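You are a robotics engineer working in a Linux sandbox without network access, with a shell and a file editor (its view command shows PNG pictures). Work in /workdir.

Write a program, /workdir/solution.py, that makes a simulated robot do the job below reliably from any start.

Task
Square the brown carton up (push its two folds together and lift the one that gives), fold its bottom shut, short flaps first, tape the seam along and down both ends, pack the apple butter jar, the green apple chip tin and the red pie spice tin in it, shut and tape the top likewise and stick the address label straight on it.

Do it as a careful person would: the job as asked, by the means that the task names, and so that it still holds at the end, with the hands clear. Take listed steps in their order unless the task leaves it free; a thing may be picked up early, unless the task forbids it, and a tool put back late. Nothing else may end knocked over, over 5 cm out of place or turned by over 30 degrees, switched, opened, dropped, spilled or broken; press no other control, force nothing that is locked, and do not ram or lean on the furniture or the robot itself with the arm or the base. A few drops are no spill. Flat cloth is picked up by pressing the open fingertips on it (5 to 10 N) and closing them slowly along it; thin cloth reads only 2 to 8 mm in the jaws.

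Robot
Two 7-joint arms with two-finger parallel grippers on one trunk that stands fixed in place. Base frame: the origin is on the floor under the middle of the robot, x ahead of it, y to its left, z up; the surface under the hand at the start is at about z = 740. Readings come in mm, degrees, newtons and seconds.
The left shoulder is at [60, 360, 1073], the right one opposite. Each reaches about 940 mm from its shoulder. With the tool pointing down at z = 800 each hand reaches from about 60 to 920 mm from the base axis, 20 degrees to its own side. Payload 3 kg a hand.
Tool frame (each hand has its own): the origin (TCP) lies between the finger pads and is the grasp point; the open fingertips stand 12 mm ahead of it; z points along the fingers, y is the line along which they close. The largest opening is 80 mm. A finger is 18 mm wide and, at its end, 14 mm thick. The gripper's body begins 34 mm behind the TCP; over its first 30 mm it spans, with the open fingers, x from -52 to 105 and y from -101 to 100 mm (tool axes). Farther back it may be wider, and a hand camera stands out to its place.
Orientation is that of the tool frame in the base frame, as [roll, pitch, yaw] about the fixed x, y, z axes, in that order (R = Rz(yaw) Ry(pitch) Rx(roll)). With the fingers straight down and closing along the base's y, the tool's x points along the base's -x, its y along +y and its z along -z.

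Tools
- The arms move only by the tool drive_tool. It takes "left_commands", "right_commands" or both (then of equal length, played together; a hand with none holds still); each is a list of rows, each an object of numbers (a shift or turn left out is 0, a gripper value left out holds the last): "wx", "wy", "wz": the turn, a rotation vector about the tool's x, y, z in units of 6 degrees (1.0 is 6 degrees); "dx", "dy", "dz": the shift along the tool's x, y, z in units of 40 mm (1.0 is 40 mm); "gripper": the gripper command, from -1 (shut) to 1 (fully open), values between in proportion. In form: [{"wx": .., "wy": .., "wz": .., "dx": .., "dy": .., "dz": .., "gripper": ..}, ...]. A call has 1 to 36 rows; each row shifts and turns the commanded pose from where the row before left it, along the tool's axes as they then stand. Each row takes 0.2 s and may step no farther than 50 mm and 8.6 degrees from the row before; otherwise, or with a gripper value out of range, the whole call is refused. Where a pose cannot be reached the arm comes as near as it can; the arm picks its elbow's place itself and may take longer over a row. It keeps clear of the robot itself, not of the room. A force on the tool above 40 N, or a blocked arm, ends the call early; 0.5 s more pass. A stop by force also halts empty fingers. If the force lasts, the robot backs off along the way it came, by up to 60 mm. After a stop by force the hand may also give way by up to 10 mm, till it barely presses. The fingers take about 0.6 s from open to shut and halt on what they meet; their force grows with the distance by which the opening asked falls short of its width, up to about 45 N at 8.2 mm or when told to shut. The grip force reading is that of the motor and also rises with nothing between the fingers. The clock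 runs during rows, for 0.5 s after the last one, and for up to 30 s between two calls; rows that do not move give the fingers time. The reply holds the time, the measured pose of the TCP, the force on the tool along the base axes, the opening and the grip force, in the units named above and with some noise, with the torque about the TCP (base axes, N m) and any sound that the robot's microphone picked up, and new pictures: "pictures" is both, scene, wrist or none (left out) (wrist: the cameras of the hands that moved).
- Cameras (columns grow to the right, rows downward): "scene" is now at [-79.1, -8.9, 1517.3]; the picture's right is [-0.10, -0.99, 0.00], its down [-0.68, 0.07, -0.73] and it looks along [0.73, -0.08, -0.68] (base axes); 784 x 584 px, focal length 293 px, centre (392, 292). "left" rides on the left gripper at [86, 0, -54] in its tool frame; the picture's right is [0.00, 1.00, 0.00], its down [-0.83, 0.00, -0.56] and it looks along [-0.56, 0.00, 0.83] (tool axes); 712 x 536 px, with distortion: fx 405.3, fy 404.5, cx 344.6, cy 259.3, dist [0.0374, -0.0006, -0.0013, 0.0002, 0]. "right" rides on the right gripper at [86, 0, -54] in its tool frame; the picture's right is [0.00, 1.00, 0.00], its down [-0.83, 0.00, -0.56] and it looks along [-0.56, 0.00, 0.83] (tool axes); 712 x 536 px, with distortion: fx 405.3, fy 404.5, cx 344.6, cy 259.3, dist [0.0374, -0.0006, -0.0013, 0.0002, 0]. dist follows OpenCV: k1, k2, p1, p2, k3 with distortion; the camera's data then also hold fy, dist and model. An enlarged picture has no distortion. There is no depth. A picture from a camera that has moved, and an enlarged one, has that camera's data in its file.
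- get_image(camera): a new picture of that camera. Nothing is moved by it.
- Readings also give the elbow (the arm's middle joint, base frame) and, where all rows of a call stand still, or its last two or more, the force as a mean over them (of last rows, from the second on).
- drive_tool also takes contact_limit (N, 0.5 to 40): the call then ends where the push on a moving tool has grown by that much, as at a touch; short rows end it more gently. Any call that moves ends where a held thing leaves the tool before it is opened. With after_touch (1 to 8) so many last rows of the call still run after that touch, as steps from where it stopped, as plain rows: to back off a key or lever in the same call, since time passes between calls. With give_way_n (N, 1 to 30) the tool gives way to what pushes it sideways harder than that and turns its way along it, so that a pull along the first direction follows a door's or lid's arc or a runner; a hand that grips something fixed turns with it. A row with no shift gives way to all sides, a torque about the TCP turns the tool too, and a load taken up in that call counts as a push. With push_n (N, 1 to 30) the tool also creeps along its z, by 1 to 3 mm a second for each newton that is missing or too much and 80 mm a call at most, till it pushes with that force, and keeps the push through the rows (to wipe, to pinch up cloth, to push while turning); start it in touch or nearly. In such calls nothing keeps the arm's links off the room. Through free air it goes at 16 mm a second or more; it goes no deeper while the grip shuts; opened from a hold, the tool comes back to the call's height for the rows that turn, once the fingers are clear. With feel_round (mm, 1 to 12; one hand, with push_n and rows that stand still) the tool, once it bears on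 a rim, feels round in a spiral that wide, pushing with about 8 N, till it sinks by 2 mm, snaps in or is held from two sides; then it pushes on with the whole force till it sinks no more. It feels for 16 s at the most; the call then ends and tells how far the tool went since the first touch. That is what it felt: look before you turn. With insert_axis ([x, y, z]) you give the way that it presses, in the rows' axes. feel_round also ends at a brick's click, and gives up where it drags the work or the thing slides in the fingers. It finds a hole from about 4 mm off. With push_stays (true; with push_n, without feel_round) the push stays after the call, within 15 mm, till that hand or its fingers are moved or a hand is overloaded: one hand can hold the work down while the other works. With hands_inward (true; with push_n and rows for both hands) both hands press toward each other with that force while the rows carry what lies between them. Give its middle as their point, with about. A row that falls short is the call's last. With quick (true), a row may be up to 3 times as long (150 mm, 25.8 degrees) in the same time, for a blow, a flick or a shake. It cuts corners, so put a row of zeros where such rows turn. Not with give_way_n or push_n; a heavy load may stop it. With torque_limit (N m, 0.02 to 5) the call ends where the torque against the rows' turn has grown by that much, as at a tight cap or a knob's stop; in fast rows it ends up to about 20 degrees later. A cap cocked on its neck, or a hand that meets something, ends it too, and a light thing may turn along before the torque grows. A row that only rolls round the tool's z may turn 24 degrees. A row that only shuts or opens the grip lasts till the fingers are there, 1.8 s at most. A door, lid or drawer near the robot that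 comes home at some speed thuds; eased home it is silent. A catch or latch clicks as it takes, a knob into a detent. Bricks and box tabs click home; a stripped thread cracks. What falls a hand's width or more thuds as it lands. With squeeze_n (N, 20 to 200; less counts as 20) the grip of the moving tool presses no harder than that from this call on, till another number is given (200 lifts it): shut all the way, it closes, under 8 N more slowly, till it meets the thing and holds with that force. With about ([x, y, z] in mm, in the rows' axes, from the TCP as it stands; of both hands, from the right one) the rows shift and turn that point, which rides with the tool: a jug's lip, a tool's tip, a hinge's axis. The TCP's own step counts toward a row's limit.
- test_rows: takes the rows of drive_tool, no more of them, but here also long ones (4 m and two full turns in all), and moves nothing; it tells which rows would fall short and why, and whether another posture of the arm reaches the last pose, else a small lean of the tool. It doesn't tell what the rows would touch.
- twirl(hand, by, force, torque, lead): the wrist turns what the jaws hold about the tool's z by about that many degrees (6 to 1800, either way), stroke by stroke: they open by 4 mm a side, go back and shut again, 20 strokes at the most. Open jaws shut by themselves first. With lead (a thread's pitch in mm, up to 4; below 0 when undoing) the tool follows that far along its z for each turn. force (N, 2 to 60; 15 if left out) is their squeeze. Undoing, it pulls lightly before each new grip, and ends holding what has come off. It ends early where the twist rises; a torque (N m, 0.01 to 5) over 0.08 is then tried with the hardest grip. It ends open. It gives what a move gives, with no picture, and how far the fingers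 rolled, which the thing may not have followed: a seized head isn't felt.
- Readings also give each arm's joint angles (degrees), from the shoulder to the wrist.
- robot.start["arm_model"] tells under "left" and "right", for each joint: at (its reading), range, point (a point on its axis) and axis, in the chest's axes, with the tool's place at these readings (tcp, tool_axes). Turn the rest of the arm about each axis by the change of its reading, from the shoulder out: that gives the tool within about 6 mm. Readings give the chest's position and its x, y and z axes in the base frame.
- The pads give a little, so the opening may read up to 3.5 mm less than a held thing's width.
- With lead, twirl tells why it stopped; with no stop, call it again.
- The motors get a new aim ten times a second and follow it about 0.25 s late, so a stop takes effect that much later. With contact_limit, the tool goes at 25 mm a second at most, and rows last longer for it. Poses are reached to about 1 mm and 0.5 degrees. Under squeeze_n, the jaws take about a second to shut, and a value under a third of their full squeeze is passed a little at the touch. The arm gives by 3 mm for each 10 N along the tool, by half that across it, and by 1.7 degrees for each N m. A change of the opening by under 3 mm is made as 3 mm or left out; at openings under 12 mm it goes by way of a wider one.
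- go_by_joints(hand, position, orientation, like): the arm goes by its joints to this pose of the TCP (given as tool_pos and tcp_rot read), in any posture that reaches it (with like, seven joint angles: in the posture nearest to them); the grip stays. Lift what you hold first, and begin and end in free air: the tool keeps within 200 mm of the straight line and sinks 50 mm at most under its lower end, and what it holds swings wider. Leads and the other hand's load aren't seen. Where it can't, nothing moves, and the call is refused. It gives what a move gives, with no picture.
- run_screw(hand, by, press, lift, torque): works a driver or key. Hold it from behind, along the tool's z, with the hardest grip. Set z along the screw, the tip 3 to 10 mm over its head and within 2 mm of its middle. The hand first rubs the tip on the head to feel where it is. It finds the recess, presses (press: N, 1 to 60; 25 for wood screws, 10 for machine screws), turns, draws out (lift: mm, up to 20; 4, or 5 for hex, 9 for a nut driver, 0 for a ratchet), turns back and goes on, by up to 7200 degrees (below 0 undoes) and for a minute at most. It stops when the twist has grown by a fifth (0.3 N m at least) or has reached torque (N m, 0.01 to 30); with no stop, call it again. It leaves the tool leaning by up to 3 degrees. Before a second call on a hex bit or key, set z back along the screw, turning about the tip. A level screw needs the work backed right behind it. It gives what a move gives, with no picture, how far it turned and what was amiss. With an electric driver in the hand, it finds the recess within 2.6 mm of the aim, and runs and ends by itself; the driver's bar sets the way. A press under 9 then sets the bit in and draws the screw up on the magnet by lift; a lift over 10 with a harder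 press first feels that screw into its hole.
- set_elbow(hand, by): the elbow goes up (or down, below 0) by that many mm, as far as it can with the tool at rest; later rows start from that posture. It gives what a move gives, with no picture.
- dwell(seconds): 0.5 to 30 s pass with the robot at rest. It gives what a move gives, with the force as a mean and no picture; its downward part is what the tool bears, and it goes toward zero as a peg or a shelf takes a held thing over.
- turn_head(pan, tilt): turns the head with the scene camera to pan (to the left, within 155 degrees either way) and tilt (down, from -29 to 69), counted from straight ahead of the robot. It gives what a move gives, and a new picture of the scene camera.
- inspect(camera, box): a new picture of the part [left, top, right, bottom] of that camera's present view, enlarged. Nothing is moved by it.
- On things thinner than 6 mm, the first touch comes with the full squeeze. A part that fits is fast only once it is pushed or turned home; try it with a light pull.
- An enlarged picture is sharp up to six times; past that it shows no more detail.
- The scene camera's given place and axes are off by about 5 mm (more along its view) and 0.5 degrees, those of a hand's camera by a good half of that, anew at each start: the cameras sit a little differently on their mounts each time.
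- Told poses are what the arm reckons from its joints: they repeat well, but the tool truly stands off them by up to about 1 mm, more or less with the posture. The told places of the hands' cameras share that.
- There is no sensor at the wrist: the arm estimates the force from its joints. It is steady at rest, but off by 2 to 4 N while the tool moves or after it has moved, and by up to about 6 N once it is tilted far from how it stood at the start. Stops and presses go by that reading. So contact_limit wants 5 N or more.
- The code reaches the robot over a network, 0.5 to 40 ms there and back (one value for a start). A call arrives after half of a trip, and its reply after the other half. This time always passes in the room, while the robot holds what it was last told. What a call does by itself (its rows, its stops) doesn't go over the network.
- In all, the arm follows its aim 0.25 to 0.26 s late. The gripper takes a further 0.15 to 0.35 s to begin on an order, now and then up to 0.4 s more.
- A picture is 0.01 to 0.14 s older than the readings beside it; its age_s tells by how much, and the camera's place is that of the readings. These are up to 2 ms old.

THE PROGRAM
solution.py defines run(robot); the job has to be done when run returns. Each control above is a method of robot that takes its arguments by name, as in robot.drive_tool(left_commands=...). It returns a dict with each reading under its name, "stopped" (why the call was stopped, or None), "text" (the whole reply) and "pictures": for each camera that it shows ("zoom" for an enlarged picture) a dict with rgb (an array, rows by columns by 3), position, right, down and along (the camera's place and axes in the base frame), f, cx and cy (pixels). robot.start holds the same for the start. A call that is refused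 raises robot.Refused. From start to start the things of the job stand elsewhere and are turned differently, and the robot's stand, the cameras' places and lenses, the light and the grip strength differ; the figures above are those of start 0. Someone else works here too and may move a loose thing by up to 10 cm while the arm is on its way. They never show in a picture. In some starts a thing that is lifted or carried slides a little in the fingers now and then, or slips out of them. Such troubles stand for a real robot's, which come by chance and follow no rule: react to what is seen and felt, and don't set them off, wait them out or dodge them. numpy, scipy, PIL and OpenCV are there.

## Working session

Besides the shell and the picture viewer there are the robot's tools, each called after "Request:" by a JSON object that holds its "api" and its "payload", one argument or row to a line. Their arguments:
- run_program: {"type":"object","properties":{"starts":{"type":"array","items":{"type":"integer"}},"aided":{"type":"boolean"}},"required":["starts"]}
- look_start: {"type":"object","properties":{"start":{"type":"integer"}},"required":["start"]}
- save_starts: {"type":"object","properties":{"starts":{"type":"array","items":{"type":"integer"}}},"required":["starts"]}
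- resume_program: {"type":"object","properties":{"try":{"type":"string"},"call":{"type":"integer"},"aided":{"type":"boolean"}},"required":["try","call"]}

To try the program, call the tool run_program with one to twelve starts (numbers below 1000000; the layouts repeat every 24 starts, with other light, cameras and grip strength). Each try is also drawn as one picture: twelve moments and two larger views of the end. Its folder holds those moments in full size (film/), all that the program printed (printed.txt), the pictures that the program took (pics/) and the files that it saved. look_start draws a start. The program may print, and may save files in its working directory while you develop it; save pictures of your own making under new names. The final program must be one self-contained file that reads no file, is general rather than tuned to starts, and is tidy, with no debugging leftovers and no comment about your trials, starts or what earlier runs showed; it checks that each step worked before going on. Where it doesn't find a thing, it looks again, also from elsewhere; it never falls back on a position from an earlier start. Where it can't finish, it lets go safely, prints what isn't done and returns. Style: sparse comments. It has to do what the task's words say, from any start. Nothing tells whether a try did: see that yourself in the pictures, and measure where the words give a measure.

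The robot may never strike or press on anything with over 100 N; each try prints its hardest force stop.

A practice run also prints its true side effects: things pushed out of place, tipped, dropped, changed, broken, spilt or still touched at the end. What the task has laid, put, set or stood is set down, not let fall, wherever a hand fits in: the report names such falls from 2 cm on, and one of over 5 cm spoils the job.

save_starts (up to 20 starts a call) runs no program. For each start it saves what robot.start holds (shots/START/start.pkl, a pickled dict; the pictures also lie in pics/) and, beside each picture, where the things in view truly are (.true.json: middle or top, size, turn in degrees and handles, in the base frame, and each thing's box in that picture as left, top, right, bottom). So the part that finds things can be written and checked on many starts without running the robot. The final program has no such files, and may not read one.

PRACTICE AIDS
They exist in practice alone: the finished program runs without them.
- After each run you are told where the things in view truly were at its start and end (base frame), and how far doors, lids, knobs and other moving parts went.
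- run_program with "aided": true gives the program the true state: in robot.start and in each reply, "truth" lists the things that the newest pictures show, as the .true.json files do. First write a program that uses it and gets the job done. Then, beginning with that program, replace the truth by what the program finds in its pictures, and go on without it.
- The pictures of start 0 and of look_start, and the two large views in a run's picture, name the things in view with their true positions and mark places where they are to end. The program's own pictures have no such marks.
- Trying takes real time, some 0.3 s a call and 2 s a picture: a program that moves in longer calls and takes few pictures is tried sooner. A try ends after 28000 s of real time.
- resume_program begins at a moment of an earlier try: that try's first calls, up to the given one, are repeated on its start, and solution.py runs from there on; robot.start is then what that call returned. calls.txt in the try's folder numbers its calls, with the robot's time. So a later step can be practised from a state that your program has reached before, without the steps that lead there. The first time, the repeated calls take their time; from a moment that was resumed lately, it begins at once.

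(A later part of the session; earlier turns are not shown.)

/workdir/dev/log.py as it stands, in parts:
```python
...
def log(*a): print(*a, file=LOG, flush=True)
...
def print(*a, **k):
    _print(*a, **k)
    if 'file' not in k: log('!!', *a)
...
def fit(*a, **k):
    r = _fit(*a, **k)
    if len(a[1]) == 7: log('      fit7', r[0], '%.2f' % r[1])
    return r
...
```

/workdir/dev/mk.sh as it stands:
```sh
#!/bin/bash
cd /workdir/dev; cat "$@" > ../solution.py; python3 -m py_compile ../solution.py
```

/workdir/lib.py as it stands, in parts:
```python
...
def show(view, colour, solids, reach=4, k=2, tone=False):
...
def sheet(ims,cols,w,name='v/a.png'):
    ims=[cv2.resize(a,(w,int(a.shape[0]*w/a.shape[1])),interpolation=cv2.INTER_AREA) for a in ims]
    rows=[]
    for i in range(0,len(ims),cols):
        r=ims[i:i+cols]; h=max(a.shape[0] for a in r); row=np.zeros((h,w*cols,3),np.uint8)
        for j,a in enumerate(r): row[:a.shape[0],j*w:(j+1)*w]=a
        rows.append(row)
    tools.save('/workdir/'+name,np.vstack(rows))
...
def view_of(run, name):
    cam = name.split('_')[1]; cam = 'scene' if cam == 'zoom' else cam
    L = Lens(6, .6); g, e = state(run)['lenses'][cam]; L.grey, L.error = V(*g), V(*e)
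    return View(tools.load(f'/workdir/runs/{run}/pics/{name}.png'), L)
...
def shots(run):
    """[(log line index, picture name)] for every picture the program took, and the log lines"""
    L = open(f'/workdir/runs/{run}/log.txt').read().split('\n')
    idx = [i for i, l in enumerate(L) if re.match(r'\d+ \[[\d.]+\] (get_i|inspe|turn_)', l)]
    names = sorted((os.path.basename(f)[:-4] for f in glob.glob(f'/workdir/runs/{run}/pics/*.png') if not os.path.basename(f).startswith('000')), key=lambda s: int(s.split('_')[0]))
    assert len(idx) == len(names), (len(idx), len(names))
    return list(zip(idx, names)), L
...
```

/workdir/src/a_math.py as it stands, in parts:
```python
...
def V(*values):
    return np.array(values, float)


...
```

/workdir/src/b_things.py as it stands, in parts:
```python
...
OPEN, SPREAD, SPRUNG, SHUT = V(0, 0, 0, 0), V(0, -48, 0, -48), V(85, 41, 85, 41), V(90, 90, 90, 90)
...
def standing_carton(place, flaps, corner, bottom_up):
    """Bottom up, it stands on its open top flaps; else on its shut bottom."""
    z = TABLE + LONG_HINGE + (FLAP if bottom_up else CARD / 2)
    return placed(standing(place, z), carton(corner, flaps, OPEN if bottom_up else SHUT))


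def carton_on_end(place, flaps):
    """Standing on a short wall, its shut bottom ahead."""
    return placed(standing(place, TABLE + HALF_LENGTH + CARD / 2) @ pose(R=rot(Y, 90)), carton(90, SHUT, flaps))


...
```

```bash
cd /workdir; sed -n '/== tape1 done/,$p' runs/082_start121/log.txt | grep -v "^  File\|^    [a-z~^]" | cut -c1-230 | head -70
```

```text
== tape1 done, call 217, t=483 box [649.5 -14.7  -3. ]
218 [486.1] drive stands_on_end:1657>home:701 |l p450.3,449.7,1049.8 F0.1,2.0,1.3 o80.0 g0 q-12,-24,-1,147,-1,57,-12 
219 [486.1] inspe tip_on_end:1672>stands_on_end:1658  [644.0, -88.0, 861.0] -3.0 90
220 [489.7] drive stands_on_end:1658>look_over:755 |l p605.0,-13.2,1166.4 F-0.5,-1.1,1.6 o80.0 g0 q13,21,27,79,-9,83,37 
221 [489.7] get_i stands_on_end:1658>look_over:756 back B=90.3 front B=90.3 front T=1.1 left B=89.9 left wall=89.9 right B=89.9 right wall=89.9 [644.0, -88.0, 861.0] -3.0 90
222 [493.0] drive stands_on_end:1659>home:701 |l p449.7,450.0,1051.1 F-0.5,1.2,1.4 o80.0 g0 q-14,-24,1,147,0,58,-13 
      fit7 [673.9 -23.2  -3.6  -8.9  -3.    0.    4.9] 0.36
      fit7 [648.2 -19.   -3.8   1.8  -2.9   3.1   5.6] 0.70
223 [493.0] inspe _logged_box:2008>locate_box:847  [644.0, -88.0, 861.0] -3.0 90
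      margin locate_standing>locate_box card 0.89 0.7
224 [496.8] drive locate_box:855>look_over:755 |l p566.6,-11.4,1148.7 F-1.4,0.3,1.1 o80.0 g0 q10,14,30,92,-7,77,38 
225 [496.8] get_i locate_box:855>look_over:756 back B=90.3 front B=90.3 front T=1.1 left B=89.9 left wall=89.9 right B=89.9 right wall=89.9 [644.0, -88.0, 861.0] -3.0 90
226 [500.2] drive locate_box:857>home:701 |l p449.8,449.4,1049.7 F-0.8,-0.9,0.0 o80.0 g0 q-14,-24,2,147,1,57,-13 
      box standing [649.3 -14.8  -3. ] [92.5 86.  90.  86.8 90.2]
      locate_standing [85.  86.  85.  86.8]
      margin taped31 x 0.48 0.09
      taped True
227 [503.7] drive run_stages:2027>tip_on_end:1686 |l p595.7,129.1,979.9 F2.2,-2.0,0.7 o34.2 g0 q-7,26,10,120,87,87,15 |r p581.6,-153.1,980.8 F-1.3,-2.0,-0.1 o34.0 g0 q-4,21,5,127,92,87,12 
228 [505.1] drive run_stages:2027>tip_on_end:1687 |l p592.5,89.3,889.8 F1.8,-3.1,0.4 o34.2 g0 q-4,38,12,115,89,83,7 |r p583.4,-113.5,890.6 F-1.6,-1.4,0.7 o34.0 g0 q-2,34,7,122,95,83,4 
229 [506.9] drive run_stages:2027>tip_on_end:1688 |l p592.6,73.9,890.2 F3.2,4.5,3.0 o34.2 g0 q-3,39,13,114,90,81,7 |r p585.7,-98.2,890.5 F-1.4,-11.6,1.4 o34.0 g0 q-1,35,8,121,96,82,4 
230 [511.4] drive run_stages:2027>tip_on_end:1690 |l p710.8,185.0,919.2 F2.0,3.4,2.8 o34.5 g1 q-9,49,8,91,81,91,111 |r p704.1,13.4,918.6 F-2.6,-8.7,-2.3 o34.5 g2 q6,49,14,91,97,70,108 
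231 [512.9] drive run_stages:2027>tip_on_end:1691 |l p711.5,185.0,904.3 F1.9,3.3,0.8 o34.5 g1 q-9,50,7,90,81,90,110 |r p703.9,13.0,903.2 F-2.0,-7.8,-1.7 o34.2 g1 q6,50,14,91,97,70,107 
232 [514.0] drive run_stages:2027>tip_on_end:1692 |l p711.3,194.9,904.7 F2.9,-4.2,1.3 o34.2 g0 q-10,50,7,90,80,91,110 |r p702.5,3.4,906.1 F-1.3,-0.5,-0.5 o34.0 g0 q5,50,14,92,97,71,107 
233 [515.1] drive run_stages:2027>tip_on_end:1693 |l p712.3,215.3,955.0 F1.0,-1.2,-0.6 o34.2 g0 q-12,45,7,92,80,93,114 |r p701.1,-16.4,955.7 F-1.4,-1.4,-0.2 o34.0 g0 q4,42,12,96,97,73,110 
234 [516.2] drive stands_on_end:1657>home:701 |l p712.1,215.3,1020.5 F2.5,-0.8,-1.1 o34.2 g0 q-12,38,8,94,81,94,118 |r p701.3,-16.7,1021.4 F-1.3,-0.9,0.2 o34.0 g0 q3,36,14,98,96,72,115 
235 [520.0] go_by home:705>swing:681 |l p449.9,449.7,1050.4 F0.1,0.8,1.6 o34.2 g0 q-12,-24,-1,147,-0,57,-13 
236 [523.7] go_by home:705>swing:681 |r p449.6,-450.5,1049.7 F1.8,1.3,-0.1 o34.0 g0 q-12,-24,-1,147,-0,57,-13 
237 [523.7] inspe tip_on_end:1695>stands_on_end:1658 back T=1.3 left wall=89.9 [675.0, 29.0, 843.0] 87.0 90
238 [526.8] drive stands_on_end:1658>look_over:755 |l p633.9,103.7,1166.1 F-0.3,1.2,2.0 o79.8 g0 q6,13,21,89,-4,79,24 
239 [526.8] get_i stands_on_end:1658>look_over:756 back B=90.2 back T=1.3 front B=90.2 front T=1.0 left B=89.9 left wall=89.9 right B=89.9 [675.0, 29.0, 843.0] 87.0 90
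240 [529.8] drive stands_on_end:1659>home:701 |l p449.8,450.3,1049.9 F1.9,-0.3,0.1 o79.8 g0 q-11,-24,-2,147,-1,57,-13 
      fit7 [678.  101.5  -2.9   2.3   3.9   0.6   2.6] 0.58
      fit7 [661.5 101.6  -1.9  10.9  -6.3   0.   -4.2] 0.68
!! Trying again: the carton has not turned over
241 [529.8] inspe tip_on_end:1672>stands_on_end:1658 back T=1.3 left wall=89.9 [675.0, 29.0, 843.0] 87.0 90
242 [533.1] drive stands_on_end:1658>look_over:755 |l p618.6,103.3,1166.0 F-0.7,0.8,1.2 o79.8 g0 q6,10,21,92,-4,79,25 
243 [533.1] get_i stands_on_end:1658>look_over:756 back B=90.2 back T=1.3 front B=90.2 front T=1.0 left B=89.9 left wall=89.9 right B=89.9 [675.0, 29.0, 843.0] 87.0 90
244 [536.0] drive stands_on_end:1659>home:701 |l p450.3,449.8,1050.2 F1.9,0.7,2.4 o79.8 g0 q-13,-24,0,147,0,57,-13 
      fit7 [678.2 101.3  -2.9   2.    3.6   0.2   2.7] 0.56
      fit7 [661.4 101.5  -1.8  10.   -6.4  -1.4  -4. ] 0.62
245 [536.0] inspe _logged_box:2008>locate_box:847 back T=1.3 left wall=89.9 [675.0, 29.0, 843.0] 87.0 90
      margin locate_standing>locate_box card 0.65 0.7
246 [536.0] inspe _logged_box:2008>locate_box:847 back T=1.3 left wall=89.9 [675.0, 29.0, 843.0] 87.0 90
      margin locate_standing>locate_box card 0.66 0.7
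!! Trying again: the carton is not seen standing
247 [536.0] inspe tip_on_end:1672>stands_on_end:1658 back T=1.3 left wall=89.9 [675.0, 29.0, 843.0] 87.0 90
248 [540.0] drive stands_on_end:1658>look_over:755 |l p619.0,103.1,1166.4 F-0.9,-0.3,2.2 o79.8 g0 q4,10,23,92,-4,79,26 
249 [540.0] get_i stands_on_end:1658>look_over:756 back B=90.2 back T=1.3 front B=90.2 front T=1.0 left B=89.9 left wall=89.9 right B=89.9 [675.0, 29.0, 843.0] 87.0 90
250 [543.0] drive stands_on_end:1659>home:701 |l p449.7,449.6,1050.1 F-0.2,0.9,1.2 o79.8 g0 q-14,-24,1,147,1,58,-13 
      fit7 [678.6 101.5  -2.9   1.6   3.7   0.5   2.8] 0.56
      fit7 [661.5 101.6  -1.8   6.4  -6.5  -1.3  -3.9] 0.58
      fit7 [587.4  61.4   0.1   0.3  -0.2   0.   -0. ] 0.00
      fit7 [589.2 104.3  -3.1  -0.5   0.    0.    0. ] 0.17
      fit7 [575.9 191.3  -0.4  -0.6  -1.1   0.    0. ] 0.06
      fit7 [677.3  57.3  -7.1  -0.4  -0.3   0.    0. ] 0.23
      fit7 [678.6 101.5  -2.9   1.6   3.7   0.5   2.8] 0.56
      fit7 [681.6 185.   -2.9   2.3   0.    0.    0. ] 0.15
      fit7 [681.7   9.4   6.    0.5   0.1   0.    0. ] 0.09
      fit7 [678.6 101.5  -2.9   1.6   3.7   0.5   2.8] 0.56
      fit7 [682.2 184.4  -3.9   2.3  -0.3   0.    0.2] 0.14
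      fit7 [569.5  57.6   0.2   0.   -0.3   0.    0. ] 0.00
      fit7 [569.4 104.7  -1.8   0.   -6.3   0.   -2.8] 0.39
      fit7 [562.7 191.2   7.   -0.1  -0.1   0.    0. ] 0.05
      fit7 [659.9  54.8  -1.4   4.5  -0.3   0.    0. ] 0.08
      fit7 [661.5 101.6  -1.8   6.4  -6.5  -1.3  -3.9] 0.58
      fit7 [668.7 195.2  -5.5   0.7  -0.8   1.2   0. ] 0.08
      fit7 [739.7  54.8 -13.6   0.    0.2   0.    0. ] 0.01
      fit7 [669.2 102.4  -2.   -1.5  -5.6   0.   -4.7] 0.42
      fit7 [694.1 178.8 -24.1   5.    0.8   0.4   0.5] 0.02
!! FAILED tip at call 250: Trouble('the carton is not seen standing')
```

```bash
cd /workdir && grep -n -B14 -A16 "finger struck" runs/082_start132/log.txt | cut -c1-290 | head -50
```

```text
101-      margin search>find_good red 0.88 0.6
102-      look_for [602.2 373.1]
103-== room done, call 63, t=98 box [ 636.4 -109.7  -91.4]
104-64 [98.5] inspe slide_carton:1077>locate_flat_carton:839 right wall=2.0 [638.0, -40.0, 742.0] -92.0 0
105-65 [103.7] drive square_up:1225>slide_carton:1086 |l p634.2,-111.9,778.2 F0.6,1.0,-1.3 o79.8 g0 q28,59,16,73,-17,51,46 
106-66 [105.0] drive square_up:1225>slide_carton:1087 |l p634.0,-111.3,764.3 F-3.0,-0.4,1.8 o79.9 g0 q28,60,16,72,-18,50,46 
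107-67 [106.3] drive square_up:1225>slide_carton:1088 |l p634.4,-111.6,764.2 F-5.2,2.1,11.2 o79.9 g0 q28,60,16,72,-18,50,47 
108-68 [110.6] drive square_up:1225>slide_carton:1092 |l p613.1,39.5,764.0 F3.4,-0.1,10.3 o79.8 g0 q16,44,14,105,-18,33,42 
109-69 [112.1] drive square_up:1225>slide_carton:1094 |l p610.3,39.8,876.6 F-2.1,0.2,0.9 o79.8 g0 q14,31,18,107,-13,44,39 
110-70 [116.0] drive locate_flat_carton:838>home:701 |l p450.2,450.7,1049.3 F-0.9,-1.9,-2.5 o79.8 g0 q-9,-24,-4,147,-2,57,-12 
111-71 [116.0] inspe slide_carton:1077>locate_flat_carton:839  [614.0, 105.0, 742.0] -89.0 0
112-72 [119.4] drive square_up:1228>break_open:1149 |l p610.5,227.3,880.8 F0.2,-0.4,-2.4 o44.8 g0 q7,19,7,124,-4,37,-73 |r p617.4,-135.4,887.1 F-0.2,0.0,1.6 o36.0 g0 q6,23,14,120,25,35,-4 
113-73 [120.7] drive square_up:1228>break_open:1150 |l p609.8,227.9,786.1 F-0.4,0.1,-1.9 o44.8 g0 q8,31,5,123,-6,26,-71 |r p618.4,-136.2,798.6 F-1.4,0.6,2.3 o36.0 g0 q6,34,14,118,27,26,-8 
114-74 [122.8] drive square_up:1228>break_open:1151 |l p610.4,228.6,752.3 F-0.4,-2.5,-1.3 o44.9 g0 q8,36,5,121,-7,23,-70 |r p617.9,-136.5,767.7 F-1.1,2.2,-0.6 o36.0 g0 q5,38,15,117,27,23,-9 STOP stopped in row 7 (left hand): the force on the tool passed its limit at 40 N (the readings are 
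115:!! Trying again: a finger struck the flat carton
116-75 [124.5] drive run_stages:2027>let_go:717 |l p610.2,229.2,812.3 F-0.9,0.0,-1.6 o44.8 g0 q7,28,6,123,-6,29,-71 
117-76 [126.2] drive run_stages:2027>let_go:717 |r p617.6,-156.8,823.8 F-1.2,1.8,-0.4 o36.0 g0 q3,30,14,120,27,28,-9 
118-77 [130.6] drive let_go:720>home:701 |l p449.9,450.4,1050.6 F-0.9,-1.5,-2.0 o44.8 g0 q-13,-24,-0,147,0,57,-13 
119-78 [134.1] drive let_go:720>home:701 |r p449.4,-449.8,1049.8 F-0.6,2.4,1.4 o36.0 g0 q-12,-24,-1,147,-0,57,-13 
120-79 [134.1] inspe _logged_box:2008>locate_box:847  [614.0, 105.0, 742.0] -89.0 0
121-      margin locate_lying>locate_box card 0.99 0.7
122-      box lying [615.2  34.8 -88.7] [1.7]
123-80 [134.1] inspe slide_carton:1077>locate_flat_carton:839  [614.0, 105.0, 742.0] -89.0 0
124-81 [137.7] drive square_up:1228>break_open:1149 |l p610.6,227.8,880.2 F-0.9,-0.9,-1.0 o44.8 g0 q4,20,10,124,-6,38,-71 |r p620.3,-136.0,887.4 F-1.6,1.0,1.3 o36.0 g0 q5,23,14,120,25,35,-3 
125-82 [139.0] drive square_up:1228>break_open:1150 |l p609.6,228.4,786.1 F-1.4,0.5,-2.0 o44.8 g0 q5,32,8,122,-9,27,-69 |r p619.9,-136.4,798.6 F-1.5,1.7,1.8 o36.0 g0 q5,34,15,118,26,26,-7 
126-83 [141.3] drive square_up:1228>break_open:1151 |l p610.0,228.2,752.2 F-1.4,-1.1,1.0 o44.8 g0 q6,36,7,121,-10,24,-68 |r p619.8,-136.8,769.4 F-1.5,0.7,2.2 o36.0 g0 q5,38,15,116,26,23,-8 
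127-84 [143.0] drive square_up:1228>break_open:1155 |l p609.8,216.5,752.6 F-1.7,0.4,0.0 o44.8 g0 q7,36,7,120,-10,24,-67 |r p619.7,-124.4,769.7 F-1.9,-0.2,0.4 o36.0 g0 q6,39,15,116,26,23,-7 
128-85 [144.5] drive square_up:1228>break_open:1155 |l p610.9,213.1,752.3 F-2.1,11.1,1.2 o44.8 g0 q8,37,7,120,-10,24,-66 |r p620.7,-122.8,769.4 F-1.4,-11.2,1.1 o37.6 g4 q7,39,14,116,26,23,-6 
129-86 [146.5] drive square_up:1228>break_open:1155 |l p612.3,212.8,752.6 F-2.0,25.0,1.6 o44.8 g0 q8,37,6,119,-11,25,-66 |r p622.4,-121.6,768.8 F-1.8,-25.5,2.2 o39.6 g12 q8,39,14,115,25,23,-5 
130-87 [147.6] drive square_up:1228>break_open:1155 |l p612.4,212.4,752.6 F-2.2,29.3,1.7 o44.8 g0 q8,37,6,119,-11,25,-65 |r p622.6,-121.3,769.5 F-1.0,-31.0,1.7 o40.3 g14 q8,39,13,115,25,23,-5 
131-88 [150.5] drive square_up:1228>break_open:1164 |l p611.6,206.0,752.3 F-0.4,16.1,-1.1 o44.9 g0 q8,37,7,119,-10,25,-66 |r p621.5,-122.4,809.5 F-1.0,-13.1,3.2 o37.9 g6 q7,33,14,117,25,26,-4 
```

```bash
cd /workdir && cat > t12.py <<'E'
from lib import *
run='082_start121'
S,L=shots(run)
names=[n for i,n in S if L[i].startswith(('237 ','239 '))]
print(names)
views=[view_of(run,n) for n in names]
shapes = (lambda p: carton_on_end(p[:3], p[3:]), lambda p: standing_carton(p[:3], p[3:], 90, False))
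ims=[]
for sh in shapes:
    for slack in (1.2,3):
        p,share=fit(sh,V(678,101,-3,*OPEN),views,'card',(30,20,10,5,3,3),doubt=V(30,30,15,2,2,2,2),slack=slack); print(slack,p,share)
    ims+=[show(v,'card',sh(p),6) for v in views]
sheet(ims,4,380)
E
python3 t12.py; grep -h -A1 "stands_on_end.*home" runs/0{75,77,82}_*/log.txt | grep -c fit7; for f in runs/0{77,82}_*/log.txt; do grep fit7 $f | awk '{printf "%s ", $NF}'; echo " $f" | cut -c7-18; done
```

```text
['276_zoom', '278_left']
1.2 [678.1 101.5  -3.    2.2   3.9   0.7   2.6] 0.5659722222222222
3 [678.1 101.5  -3.    2.2   3.9   0.7   2.6] 0.875
1.2 [661.6 101.6  -1.8  10.6  -6.3   0.   -4.1] 0.6732954545454546
3 [661.6 101.6  -1.8  10.6  -6.3   0.   -4.1] 0.7698863636363636
132
0.36 0.88 0.82 0.58 0.67 0.58 0.38 0.90 077_start29/
0.24 0.87 0.82 0.62 0.82 0.62 0.37 0.89 077_start31/
0.29 0.87 0.82 0.63 0.82 0.65 0.38 0.86 077_start35/
0.25 0.85 0.74 0.62 0.78 0.61 0.39 0.83 077_start37/
0.36 0.83 0.84 0.56 0.82 0.56 0.37 0.80 077_start38/
0.21 0.88 0.74 0.53 0.82 0.53 0.35 0.89 077_start40/
0.25 0.62 0.84 0.59 0.74 0.57 0.30 0.70 077_start41/
0.32 0.87 0.81 0.64 0.81 0.58 0.37 0.83 077_start42/
0.27 0.72 0.83 0.58 0.82 0.58 0.33 0.88 077_start45/
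0.25 0.85 0.82 0.58 0.82 0.59 0.33 0.89 077_start54/
0.25 0.85 0.81 0.57 0.82 0.58 0.34 0.88 077_start56/
0.07 0.87 0.82 0.59 0.84 0.60 0.34 0.89 077_start71/
0.36 0.70 0.58 0.68 0.56 0.62 0.56 0.58 0.00 0.17 0.06 0.23 0.56 0.15 0.09 0.56 0.14 0.00 0.39 0.05 0.08 0.58 0.08 0.01 0.42 0.02 082_start121
0.21 0.88 0.81 0.68 0.81 0.67 0.34 0.90 082_start126
0.41 0.86 0.79 0.63 0.78 0.60 0.38 0.88 082_start132
0.36 0.84 0.85 0.65 0.85 0.63 0.38 0.84 082_start133
0.25 0.83 0.83 0.61 0.83 0.60 0.35 0.81 082_start134
0.25 0.84 0.87 0.59 0.81 0.60 0.35 0.89 082_start135
0.35 0.87 0.81 0.60 0.81 0.64 0.35 0.88 082_start136
0.21 0.74 0.83 0.58 0.80 0.56 0.35 0.89 082_start137
0.40 0.86 0.82 0.65 0.81 0.66 0.34 0.82 082_start138
0.35 0.86 0.77 0.55 0.67 0.53 0.38 0.79 082_start139
0.25 0.88 0.83 0.58 0.82 0.57 0.41 0.87 082_start140
0.27 0.85 0.84 0.53 0.83 0.52 0.34 0.89 082_start141
```

View /workdir/v/a.png

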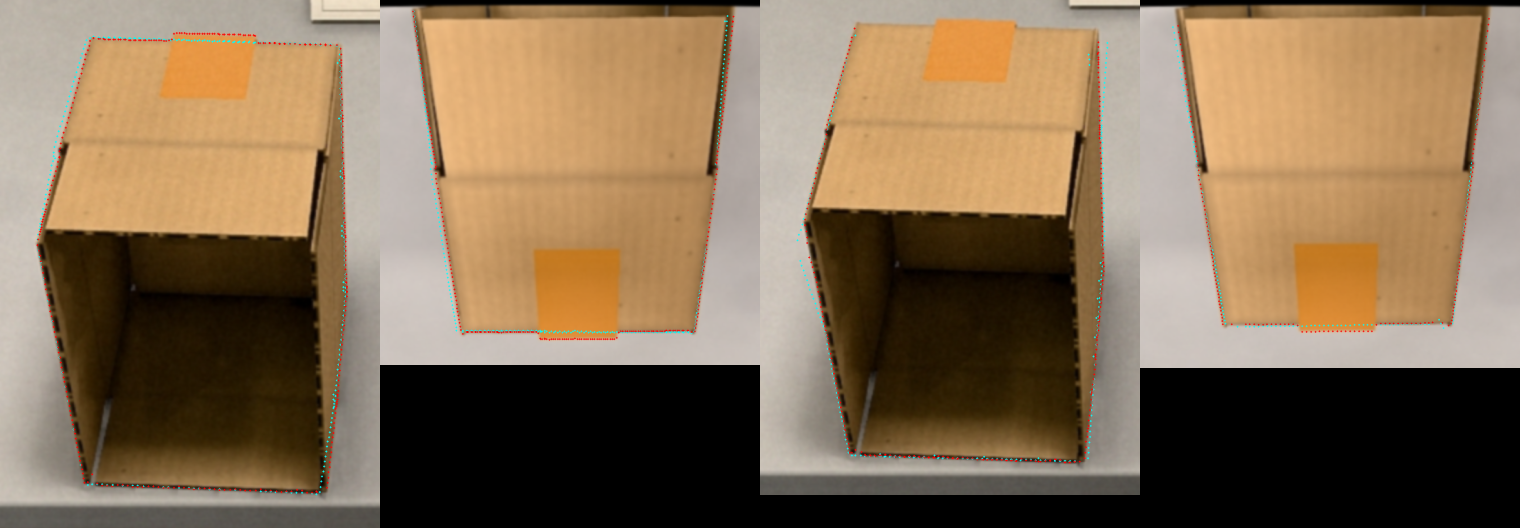

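```bash
cd /workdir && cat > margins.py <<'E'
import sys,glob,re,collections
M=collections.defaultdict(list)
for p in sys.argv[1:]:
  for f in glob.glob(f'runs/{p}*/log.txt'):
    for l in open(f):
        w=l.split()
        if w and w[0]=='margin': M[(w[1],w[2],w[4])].append((float(w[3]),f.split('/')[1].replace('_start','/')))
for k,v in sorted(M.items()):
    v.sort(); print(k,len(v),' '.join(f'{a:.2f}({r[4:]})' for a,r in v[:7]),'median %.2f'%v[len(v)//2][0])
E
python3 margins.py 082; grep -h "margin white" runs/082*/log.txt | awk '{printf "%s ", $4}'
```

```text
('locate_lying>locate_box', 'card', '0.7') 25 0.81(140) 0.82(140) 0.93(134) 0.93(134) 0.94(133) 0.94(133) 0.94(138) median 0.99
('locate_standing>locate_box', 'card', '0.7') 313 0.65(121) 0.66(121) 0.73(134) 0.78(134) 0.80(140) 0.80(140) 0.80(140) median 0.91
('press_label>label_on_top', 'white', '0.6') 22 1.00(126) 1.00(126) 1.00(132) 1.00(132) 1.00(133) 1.00(133) 1.00(134) median 1.00
('return_gun>locate_gun', 'red', '0.6') 11 0.93(133) 0.97(134) 0.98(137) 0.99(138) 0.99(141) 1.00(126) 1.00(132) median 1.00
('search>find_good', 'gold', '0.6') 72 0.63(134) 0.63(134) 0.63(134) 0.65(134) 0.67(134) 0.70(134) 0.73(136) median 1.00
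('search>find_good', 'green', '0.6') 87 0.25(134) 0.89(139) 0.90(139) 0.92(139) 0.93(137) 0.93(137) 0.93(137) median 0.99
('search>find_good', 'red', '0.6') 100 0.86(137) 0.88(132) 0.88(132) 0.88(132) 0.88(132) 0.88(137) 0.89(132) median 0.95
('search>find_gun', 'red', '0.6') 51 0.84(138) 0.84(138) 0.85(138) 0.86(126) 0.86(138) 0.92(133) 0.92(133) median 0.96
('search>find_label', 'white', '0.6') 23 0.96(139) 0.97(139) 0.97(141) 0.97(141) 0.98(135) 0.98(135) 0.98(136) median 1.00
('take_gun>locate_gun', 'red', '0.6') 27 0.93(133) 0.94(133) 0.95(136) 0.97(134) 0.97(137) 0.98(134) 0.98(137) median 1.00
('take_label>locate_label', 'white', '0.6') 11 0.98(141) 0.99(139) 1.00(126) 1.00(132) 1.00(133) 1.00(134) 1.00(135) median 1.00
('taped12', 'x', '0.4') 46 0.44(133) 0.53(137) 0.54(133) 0.57(137) 0.60(138) 0.60(140) 0.62(126) median 0.93
('taped31', 'x', '0.09') 35 0.15(141) 0.15(141) 0.15(141) 0.21(135) 0.21(135) 0.21(135) 0.24(139) median 0.55
('white_on_feeder', 'x', '0.25') 22 0.00(132) 0.00(141) 0.01(138) 0.01(140) 0.02(133) 0.02(134) 0.02(135) median 0.54
0.60 0.04 0.63 0.00 0.58 0.02 0.69 0.02 0.79 0.02 0.67 0.02 0.64 0.04 0.79 0.01 0.71 0.03 0.54 0.01 0.87 0.00 
```

```bash
cd /workdir && wc -l src/* && cat src/j_pack.py
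```

```text
  125 src/a_math.py
   97 src/b_things.py
  299 src/c_eyes.py
  199 src/d_arms.py
   78 src/e_sight.py
  267 src/f_job.py
  197 src/g_square.py
  126 src/h_close.py
  261 src/i_tape.py
  158 src/j_pack.py
  121 src/k_label.py
   33 src/z_run.py
 1961 total


# ---------------------------------------------------------------- turning over and packing

def stands_on_end(job):
    """From the head, the carton looks much the same either way up, so a hand looks too."""
    shapes = (lambda p: carton_on_end(p[:3], p[3:]), lambda p: standing_carton(p[:3], p[3:], 90, False))
    job.arms.home()
    views = [job.eyes.zoom_at(job.box, 220, 260), job.eyes.look_over('left', job.box, 480, 130, job.box[2] + 180)]
    job.arms.home()
    for shifts in ((0,), (-70, 0, 70)):
        fits = [(*fit(shape, V(*job.box + shift, *OPEN), views, 'card', (30, 20, 10, 5, 3, 2), doubt=V(30, 30, 15, 2, 2, 2, 2)), k)
                for k, shape in enumerate(shapes) for shift in block(shifts, shifts, (0,))]
        found, share, k = max(fits, key=lambda f: f[1])
        if share > 0.6:
            job.box = found[:3]
            return k == 0
    raise Trouble('the carton is not seen standing')


def tip_on_end(job):
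    """Two level hands take the carton by its long walls and turn it a quarter, its bottom going away."""
    if stands_on_end(job) or not seam_taped(job, locate_standing(job, SHUT, close=True)[0]):
        return
    arms, start = job.arms, job.box.copy()
    ahead, left = heading(start[2]), heading(start[2] + 90)
    back, up = 62, 150
    reach = HALF_LENGTH + CARD / 2 + back
    end = V(job.site.work[0] + 60, max(100, job.site.work[1] + 40), TABLE)

    def hands(legs, off):
        """Each leg: the angle turned, the height of the grip and how far it has come to the end."""
        grip = level(start) - back * ahead
        return [[pose(grip + t * (end - grip) + z * Z + side * (85.5 + off) * left, rot(left, angle - 20) @ aim(-side * left, Z))
                 for angle, z, t in legs] for side in (1, -1)]

    arms.move(*hands([(0, 240, 0)], 55), jaws={'left': 34, 'right': 34})
    arms.move(*hands([(0, up, 0)], 16), step=25)
    arms.move(*hands([(0, up, 0)], -4), step=5, wait=2)
    way = [(a, up * cos(a) + reach * sin(a) + 14, a / 90) for a in range(0, 91, 10)]
    arms.move(*hands(way, -4), step=15, turn=6)
    arms.move(*hands([(90, reach - 1, 1)], -4), step=4, wait=1)
    arms.move(*hands([(90, reach - 1, 1)], 10), step=5)
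    arms.move(*hands([(90, reach + 50, 1)], 30), step=25)
    job.box = V(*(end + (LONG_HINGE + FLAP - up) * ahead)[:2], start[2])
    if not stands_on_end(job):
        raise Trouble('the carton has not turned over')


def stand_upright(job):
    arms, work = job.arms, job.site.work
    if stands_on_end(job):
        ahead = heading(job.box[2])
        T = hang_by_flap(job, level(job.box, TABLE + 2 * HALF_LENGTH + CARD / 2) - SHORT_HINGE * ahead, ahead)
        hanging = pose(level(job.box, TABLE + 270), down(job.box[2] + 90))
        U = pose(level(work, TABLE + 150) + HALF_LENGTH * heading(work[2]), down(work[2] + 90))
        way = [shifted(T, 50 * Z), between(shifted(T, 90 * Z), hanging, 0.5), hanging, shifted(U, 45 * Z)]
        arms.go('left', way, step=25, turn=6)
        arms.go('left', U, step=8, wait=2)
        arms.grip('left', 30)
        arms.go('left', shifted(U, 60 * Z), step=15)
        job.box = work.copy()
        if stands_on_end(job):
            raise Trouble('the carton has not come upright')
    job.bottom_up = False
    locate_standing(job, OPEN)


def spread_long_flaps(job):
    """Bends them outward, so that the hand's body can come down to the rim."""
    def at(hand, angle, off=0, up=0):
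        inward = heading(job.box[2] + (-90 if hand == 'left' else 90))
        along, inner = sin(angle) * inward + cos(angle) * Z, cos(angle) * inward - sin(angle) * Z
        point = level(job.box, job.rim() + up) - HALF_WIDTH * inward + 48 * along + (1.75 + off) * inner
        return touching(aim(sin(20) * inward - cos(20) * Z, -inward), point, inner)

    arms = job.arms
    locate_standing(job, job.flaps, close=True)
    arms.move(*[[at(h, 0, -30, 120), at(h, 0, 16, 50)] for h in HANDS], jaws={'left': 60, 'right': 60})
    arms.move(*[[at(h, 0, 16)] + [at(h, a) for a in range(-10, -101, -15)] for h in HANDS], step=10, wait=2)
    arms.move(*[[at(h, -70), at(h, -45, 5), at(h, -45, 5, 100), HOME[h]] for h in HANDS], step=25)
    locate_standing(job, SPREAD, OPEN)
    if job.flaps[[LEFT, RIGHT]].max() > -30:
        raise Trouble('the long flaps have not stayed spread')


def erect_long_flaps(job):
    """Pushes them just past upright; they spring back to lean out a little, clear of the short flaps."""
    def at(hand, angle, off=0, up=0):
        inward = heading(job.box[2] + (-90 if hand == 'left' else 90))
        along, outer = sin(angle) * inward + cos(angle) * Z, sin(angle) * Z - cos(angle) * inward
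        R = aim(sin(22) * inward - cos(22) * Z, -inward)
        point = level(job.box, job.rim() + up) - (HALF_WIDTH + off) * inward + 52 * along + 1.75 * outer
        return pose(point - R @ V(-9, 0, TIP), R)

    arms = job.arms
    locate_standing(job, job.flaps)
    arms.move(*[[at(h, -50, 35, 100), at(h, -50, 35)] for h in HANDS], jaws={'left': 60, 'right': 60}, step=30)
    arms.move(*[[at(h, a) for a in np.linspace(-50, 7, 6)] for h in HANDS], step=12, wait=2)
    arms.move(*[[at(h, -38), at(h, -38, 20, 100), HOME[h]] for h in HANDS], step=25)
    locate_standing(job, SPREAD / 4, SPREAD)
    if job.flaps[[LEFT, RIGHT]].min() < -25:
        raise Trouble('the long flaps have not come up')


def goods_inside(job):
    """The goods seen in the open carton, each with its place along it."""
    view = job.eyes.look_over('left', job.box, 350, 100, job.box[2] + 180)
    inside = {}
    for good in GOODS:
        plan = Plan((job.box[0] - 100, job.box[0] + 100), (job.box[1] - 70, job.box[1] + 70), TABLE + good.height)
        for blob in plan.blobs(plan.tone(view, good.colour) > 0.5, 500, 14)[:1]:
            place, share = fit(lambda p: placed(pose(6 * Z), lid(good, p)), blob.mean(0), [view], good.colour)
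            inside[good] = level((place if share > 0.5 else blob.mean(0)) - job.box[:2], 0) @ heading(job.box[2])
    return inside


def pack_good(good, job):
    """The jar goes to the far end, the green tin to the near one and the small red tin between them."""
    arms = job.arms
    locate_standing(job, job.flaps)
    inside = goods_inside(job) if job.lifted == good else job.packed
    if good not in inside:
        locate_goods(job)
        if packing_clasp(good, job.obstacles()) is None:
            put_aside(job, list(job.goods))
            raise Trouble(f'there was no room for the hand at the {good.name}')
        take_good(job, good, approach(job, good, packing_clasp(good, job.obstacles())))
        job.lifted = good
        lower_into_box(job, good, np.mean(list(inside.values())) if len(inside) == 2 else good.along)
        inside = goods_inside(job)
    if good not in inside:
        raise Trouble(f'the {good.name} is not seen in the carton')
    job.packed = inside
    del job.goods[good]


def lower_into_box(job, good, along):
    """Goes as deep as the hand's body lets it, which comes to lie on the spread flaps."""
    arms, T, width = job.arms, job.arms.aimed['left'], job.arms.opening('left')
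    z = job.rim() + 2 - 37 * cos(good.tilt) + 22 * abs(sin(good.tilt))
    high = job.rim() + FLAP + good.height + 15
    arms.go('left', pose(level(T[:3, 3], high), T[:3, :3]), step=25)
    for across in (0, 12, -12):
        U = clasp_pose((*job.on_box(along, across, z), job.box[2] + 180, good.tilt))
        arms.go('left', [pose(level(U[:3, 3], max(z + 62, arms.aimed['left'][2, 3])), U[:3, :3]), shifted(U, 62 * Z)], step=25, wait=1)
        if not holds(arms, good):
            raise Trouble(f'the {good.name} slipped out of the fingers')
        if not arms.go('left', U, step=5, wait=1, contact_limit=14) or arms.pose('left')[2, 3] < z + 12:
            break
        arms.go('left', shifted(U, 62 * Z), step=15)
    else:
        raise Trouble(f'there is no room for the {good.name} in the carton')
    push = 12 if abs(good.tilt) > 10 else 20
    arms.go('left', [], wait=5, push_n=push, push_stays=True)
    arms.go('left', [], jaws=width + 12, wait=5, push_n=push)
    arms.sync('left')
    arms.go('left', pose(level(U[:3, 3], high), U[:3, :3]), step=25)
```

```bash
cd /workdir && cat src/g_square.py && cat go.sh mk.sh x.sh
```

```text
# ---------------------------------------------------------------- squaring the carton up

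def slide_carton(job):
    """Draws the flat carton, with two fingertips on it, to where both hands get at its folds."""
    def fingers(place, turn):
        return pose(level(place, TABLE + 25), down(180 + turn))

    arms = job.arms
    for _ in range(6):
        job.locate_flat_carton()
        goal = job.site.flat
        turn = np.clip(wrap(goal[2] - job.box[2]), -110, 110)
        if apart(job.box, goal) < 12 and abs(turn) < 5:
            return
        T = fingers(job.box, -turn / 2)
        hand = 'left' if leeway('left', T, shifted(T, 120 * Z)) > 10 else 'right'
        if leeway(hand, fingers(goal, turn / 2)) < 10:
            goal = V(goal[0], 0)
        arms.go(hand, [shifted(T, 120 * Z), shifted(T, 12 * Z)], jaws=80)
        arms.go(hand, shifted(T, -3 * Z), step=4)
        arms.go(hand, [], wait=4, push_n=12)
        arms.sync(hand)
        T = arms.aimed[hand]
        way = [T] * 3 + [pose(V(T[0, 3], goal[1], T[2, 3]), T[:3, :3]), pose(level(goal, T[2, 3]), down(180 + turn / 2))]
        arms.go(hand, way, step=12, turn=4, push_n=12)
        arms.sync(hand)
        arms.go(hand, shifted(arms.aimed[hand], 120 * Z), wait=2)
        arms.sync(hand)
        job.box = V(*goal[:2], job.box[2] + turn)
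    raise Trouble('the flat carton does not follow the fingers')


class Folds:
    """Hand poses at the lying carton: u runs along the wall on the table, from its middle to the right."""
    LEFT_TIP, OPENING = V(-9, 0, TIP), 36
    # Each leg: the corner's angle, the fingers' preload, the left end's rise and the left hand's lean.
    LEGS = np.array([(30, 4, 0, 0), (40, 2, 0, 0), (48, 1, 0, 0), (54, 1, 2, 14), (62, 1, 4, 27), (72, 0, 7, 38),
                     (80, 0, 7, 40), (88, 0, 7, 40)])

    def __init__(self, arms, place, corner):
        self.arms, self.corner, self.right = arms, corner, heading(place[2])
        self.ahead = np.cross(Z, self.right)
        self.origin = level(place) - 70 * cos(corner) * self.right
        self.ends = V(-240, 97) + 140 * cos(corner) + 2 * sin(corner)  # where the folds would be if it were flat

    def left_at(self, u, z, lean=0):
        R = aim(rot(self.ahead, -lean) @ -Z, -self.right)
        return pose(self.origin + u * self.right + z * Z - R @ self.LEFT_TIP, R)

    def right_tip(self, finger):
        return V(0, finger * self.OPENING / 2, TIP)

    def right_at(self, u, z, lean=20, finger=-1):
        R = aim(rot(self.ahead, lean) @ -Z, -self.ahead)
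        return pose(self.origin + u * self.right + z * Z - R @ self.right_tip(finger), R)

    def hands(self, legs, up=0):
        left, right = self.ends
        return ([self.left_at(left + 140 * (1 - cos(corner)) - 4 * sin(corner) + 200 * (1 - cos(rise)) + preload,
                              1.5 + 200 * sin(rise) + up, lean) for corner, preload, rise, lean in legs],
                [self.right_at(right - preload, 140 * sin(corner) + 1 + up) for corner, preload, _, _ in legs])

    def where(self, hand, tip):
        p = carry(self.arms.pose(hand), tip) - self.origin
        return p @ self.right, p[2]

    def tips(self):
        return V(self.where('left', self.LEFT_TIP)[0], self.where('right', self.right_tip(-1))[0])

    def squeeze(self):
        return (self.arms.force('right') - self.arms.force('left')) @ self.right / 2


def break_open(job, height):
    """Pushes the flat carton's folds together, the right one at that height, and lifts that one."""
    arms = job.arms
    folds = Folds(arms, job.box, 2)

    def beside(inward):
        return folds.left_at(inward - 114, 1.5), folds.right_at(254 - inward, height)

    arms.move(folds.left_at(-114, 130), folds.right_at(254, 130), jaws={'left': 45, 'right': folds.OPENING})
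    arms.move(folds.left_at(-114, 35), folds.right_at(254, 40), step=30)
    if arms.move(*beside(0), step=8, wait=2, contact_limit=12):
        raise Trouble('a finger struck the flat carton')
    idle, inward = folds.squeeze(), 12
    while True:
        arms.move(*beside(inward), step=3, wait=2)
        if folds.squeeze() - idle > 29:
            break
        inward += min(8, (32 - folds.squeeze() + idle) * 0.42)
        if inward > 42:
            arms.move(*beside(0), step=5)
            raise Trouble('the folds do not push back')
    folds.ends = folds.tips()
    give = (np.ptp(folds.ends) - 368) / 2 + inward
    arms.move(*folds.hands([(6, give, 0, 0), (10, give, 0, 0), (14, give * 0.8, 0, 0), (20, give * 0.45, 0, 0)]), step=5, wait=1)
    if np.ptp(folds.ends) - np.ptp(folds.tips()) < 4.2:
        arms.move(*[[near, far] for near, far in zip(beside(14), beside(0))], step=5)
        raise Trouble('the fold does not give')
    return folds


def take_folds(job, corner):
    """Sets the hands to a carton that is already partly open."""
    arms = job.arms
    folds = Folds(arms, job.box, corner)
    lean = np.interp(corner, folds.LEGS[:, 0], folds.LEGS[:, 3])
    clear = [(corner, -14, 0, lean)]
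    arms.move(*folds.hands(clear, 130), jaws={'left': 45, 'right': folds.OPENING})
    arms.move(*folds.hands(clear, 35), step=30)
    if arms.move(*folds.hands(clear), step=8, wait=2, contact_limit=12):
        raise Trouble('a finger struck the carton')
    arms.move(*folds.hands([(corner, 2, 0, lean)]), step=4)
    return folds


def raise_walls(arms, folds):
    """Brings the folds together until the walls stand; the right hand then keeps the carton from springing back."""
    legs = [(corner, preload, min(rise, (corner - folds.corner) / 3), lean)
            for corner, preload, rise, lean in folds.LEGS if corner > folds.corner]
    arms.move(*folds.hands(legs), step=7, turn=4)
    T = arms.aimed['right']
    arms.go('right', [T] * 4 + [shifted(T, -15 * folds.right)], step=4, push_n=17, push_stays=True)
    T = arms.aimed['left']
    arms.go('left', [shifted(T, -15 * folds.right), shifted(T, 20 * Z - 45 * folds.right)], step=8)
    arms.go('left', [shifted(T, 130 * Z - 110 * folds.right), HOME['left']])


def overbend(job, folds, seconds):
    """Leans the walls well past upright and holds them there, since card springs back."""
    arms, tip = job.arms, folds.right_tip(1)
    arms.go('right', shifted(arms.aimed['right'], -25 * folds.right), step=5, push_n=14)
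    foot = folds.where('right', tip)[0] - 140 * cos(104)

    def on_corner(corner, dz, lean=4):
        return folds.right_at(foot + 140 * cos(corner), 140 * sin(corner) + dz, lean, 1)

    arms.go('right', [on_corner(110, 5, 14), on_corner(117, 4, 8), on_corner(125, 4), on_corner(133, 4)], step=7)
    arms.go('right', [], wait=8, push_n=9, push_stays=True)
    arms.call('dwell', seconds=seconds)
    u, z = folds.where('right', tip)
    foot, dz = u - 140 * cos(135), z - 140 * sin(135)
    arms.go('right', [on_corner(corner, dz - 2) for corner in (128, 120, 112, 105, 97, 90)] + [on_corner(90, dz + 12)], step=7)
    arms.go('right', [on_corner(90, dz + 90), HOME['right']], wait=2)
    arms.sync()
    job.box = V(*(folds.origin + (foot - 100) * folds.right)[:2], job.box[2])


def locate_lying(job):
    (corner,), _ = job.locate_box('lying', lambda p: lying_carton(p[:3], p[3]), [(90,), (65,), (40,), (12,)], (20,))
    return corner


def square_up(job):
    corner = locate_lying(job) if job.squeezed else 0
    if corner < 7:
        slide_carton(job)
        job.squeezed = True
    if corner < 82:
        folds = break_open(job, next(job.fold_heights)) if corner < 7 else take_folds(job, corner)
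        raise_walls(job.arms, folds)
        overbend(job, folds, 28)
        corner = locate_lying(job)
    if abs(corner - 90) > 8:
        raise Trouble(f'the carton stands at {corner:.0f} degrees, not square')


def hang_by_flap(job, hinge, way):
    """Pinches a level flap whose hinge lies along `way` from the hand, lifts the carton and lets it hang."""
    arms = job.arms
    R = aim(cos(20) * way - sin(20) * Z, np.cross(Z, way))
    T = pose(hinge - 47 * R[:, 2], R)
    arms.swing('left', shifted(T, 130 * Z - 110 * R[:, 2]), wrist_over('left', T)[1])
    arms.go('left', [shifted(T, 50 * Z - 80 * R[:, 2]), shifted(T, -55 * R[:, 2])], jaws=78)
    arms.go('left', T, step=15)
    if not 1 < arms.grip('left', 0, wait=3) < 7:
        raise Trouble('the fingers missed the flap')
    return T


def stand_bottom_up(job):
    arms, work = job.arms, job.site.work
    corner = locate_lying(job)
    right = heading(job.box[2])
    ahead = np.cross(Z, right)
    T = hang_by_flap(job, level(job.box, TABLE + 145) + 70 * cos(corner) * right - LONG_HINGE * ahead, ahead)
    hanging = pose(level(job.box, TABLE + 290), down(90))
    U = pose(level(work, TABLE + 223) + HALF_WIDTH * heading(work[2] + 90), down(work[2] + 180))
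    arms.go('left', [shifted(T, 50 * Z), between(shifted(T, 130 * Z), hanging, 0.5), hanging, shifted(U, 45 * Z)], step=25, turn=6)
    arms.go('left', U, step=8, wait=2)
    arms.grip('left', 30)
    arms.go('left', shifted(U, 60 * Z), step=15)
    job.box = work.copy()
    locate_standing(job, OPEN)
#!/bin/sh
# go.sh [last stage|-] [state json] : dev build
cd /workdir
{ if [ -n "$2" ]; then echo "STATE = _json.loads('''$(cat $2)''')"; else echo "STATE = None"; fi
  echo "BASE = STATE['call'] if STATE else 0"
  echo "def run(robot): run_stages(robot, STATE, '$1')"; } > dev/_tail.py
./mk.sh dev/log.py dev/_tail.py
[ -n "$2" ] && grep -o '"call": [0-9]*' $2; true
#!/bin/sh
# mk.sh [extra dev files] : builds solution.py from src/ (plus dev files)
cd /workdir; cat src/[a-z]_*.py "$@" > solution.py
python3 -m py_compile solution.py
#!/bin/sh
# x.sh dev/file.py state.json : runs exp(job) from that state
cd /workdir; { echo "STATE = _json.loads('''$(cat $2)''')"; echo "BASE = STATE['call']"
cat <<'F'
def run(robot):
    job = Job(Spy(robot)); restore(job, STATE)
    try: exp(job)
    except Exception as t: print('FAILED', repr(t)); log(_tb.format_exc())
F
} > dev/_tail.py; ./mk.sh dev/log.py $1 dev/_tail.py; grep -o '"call": [0-9]*' $2
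```

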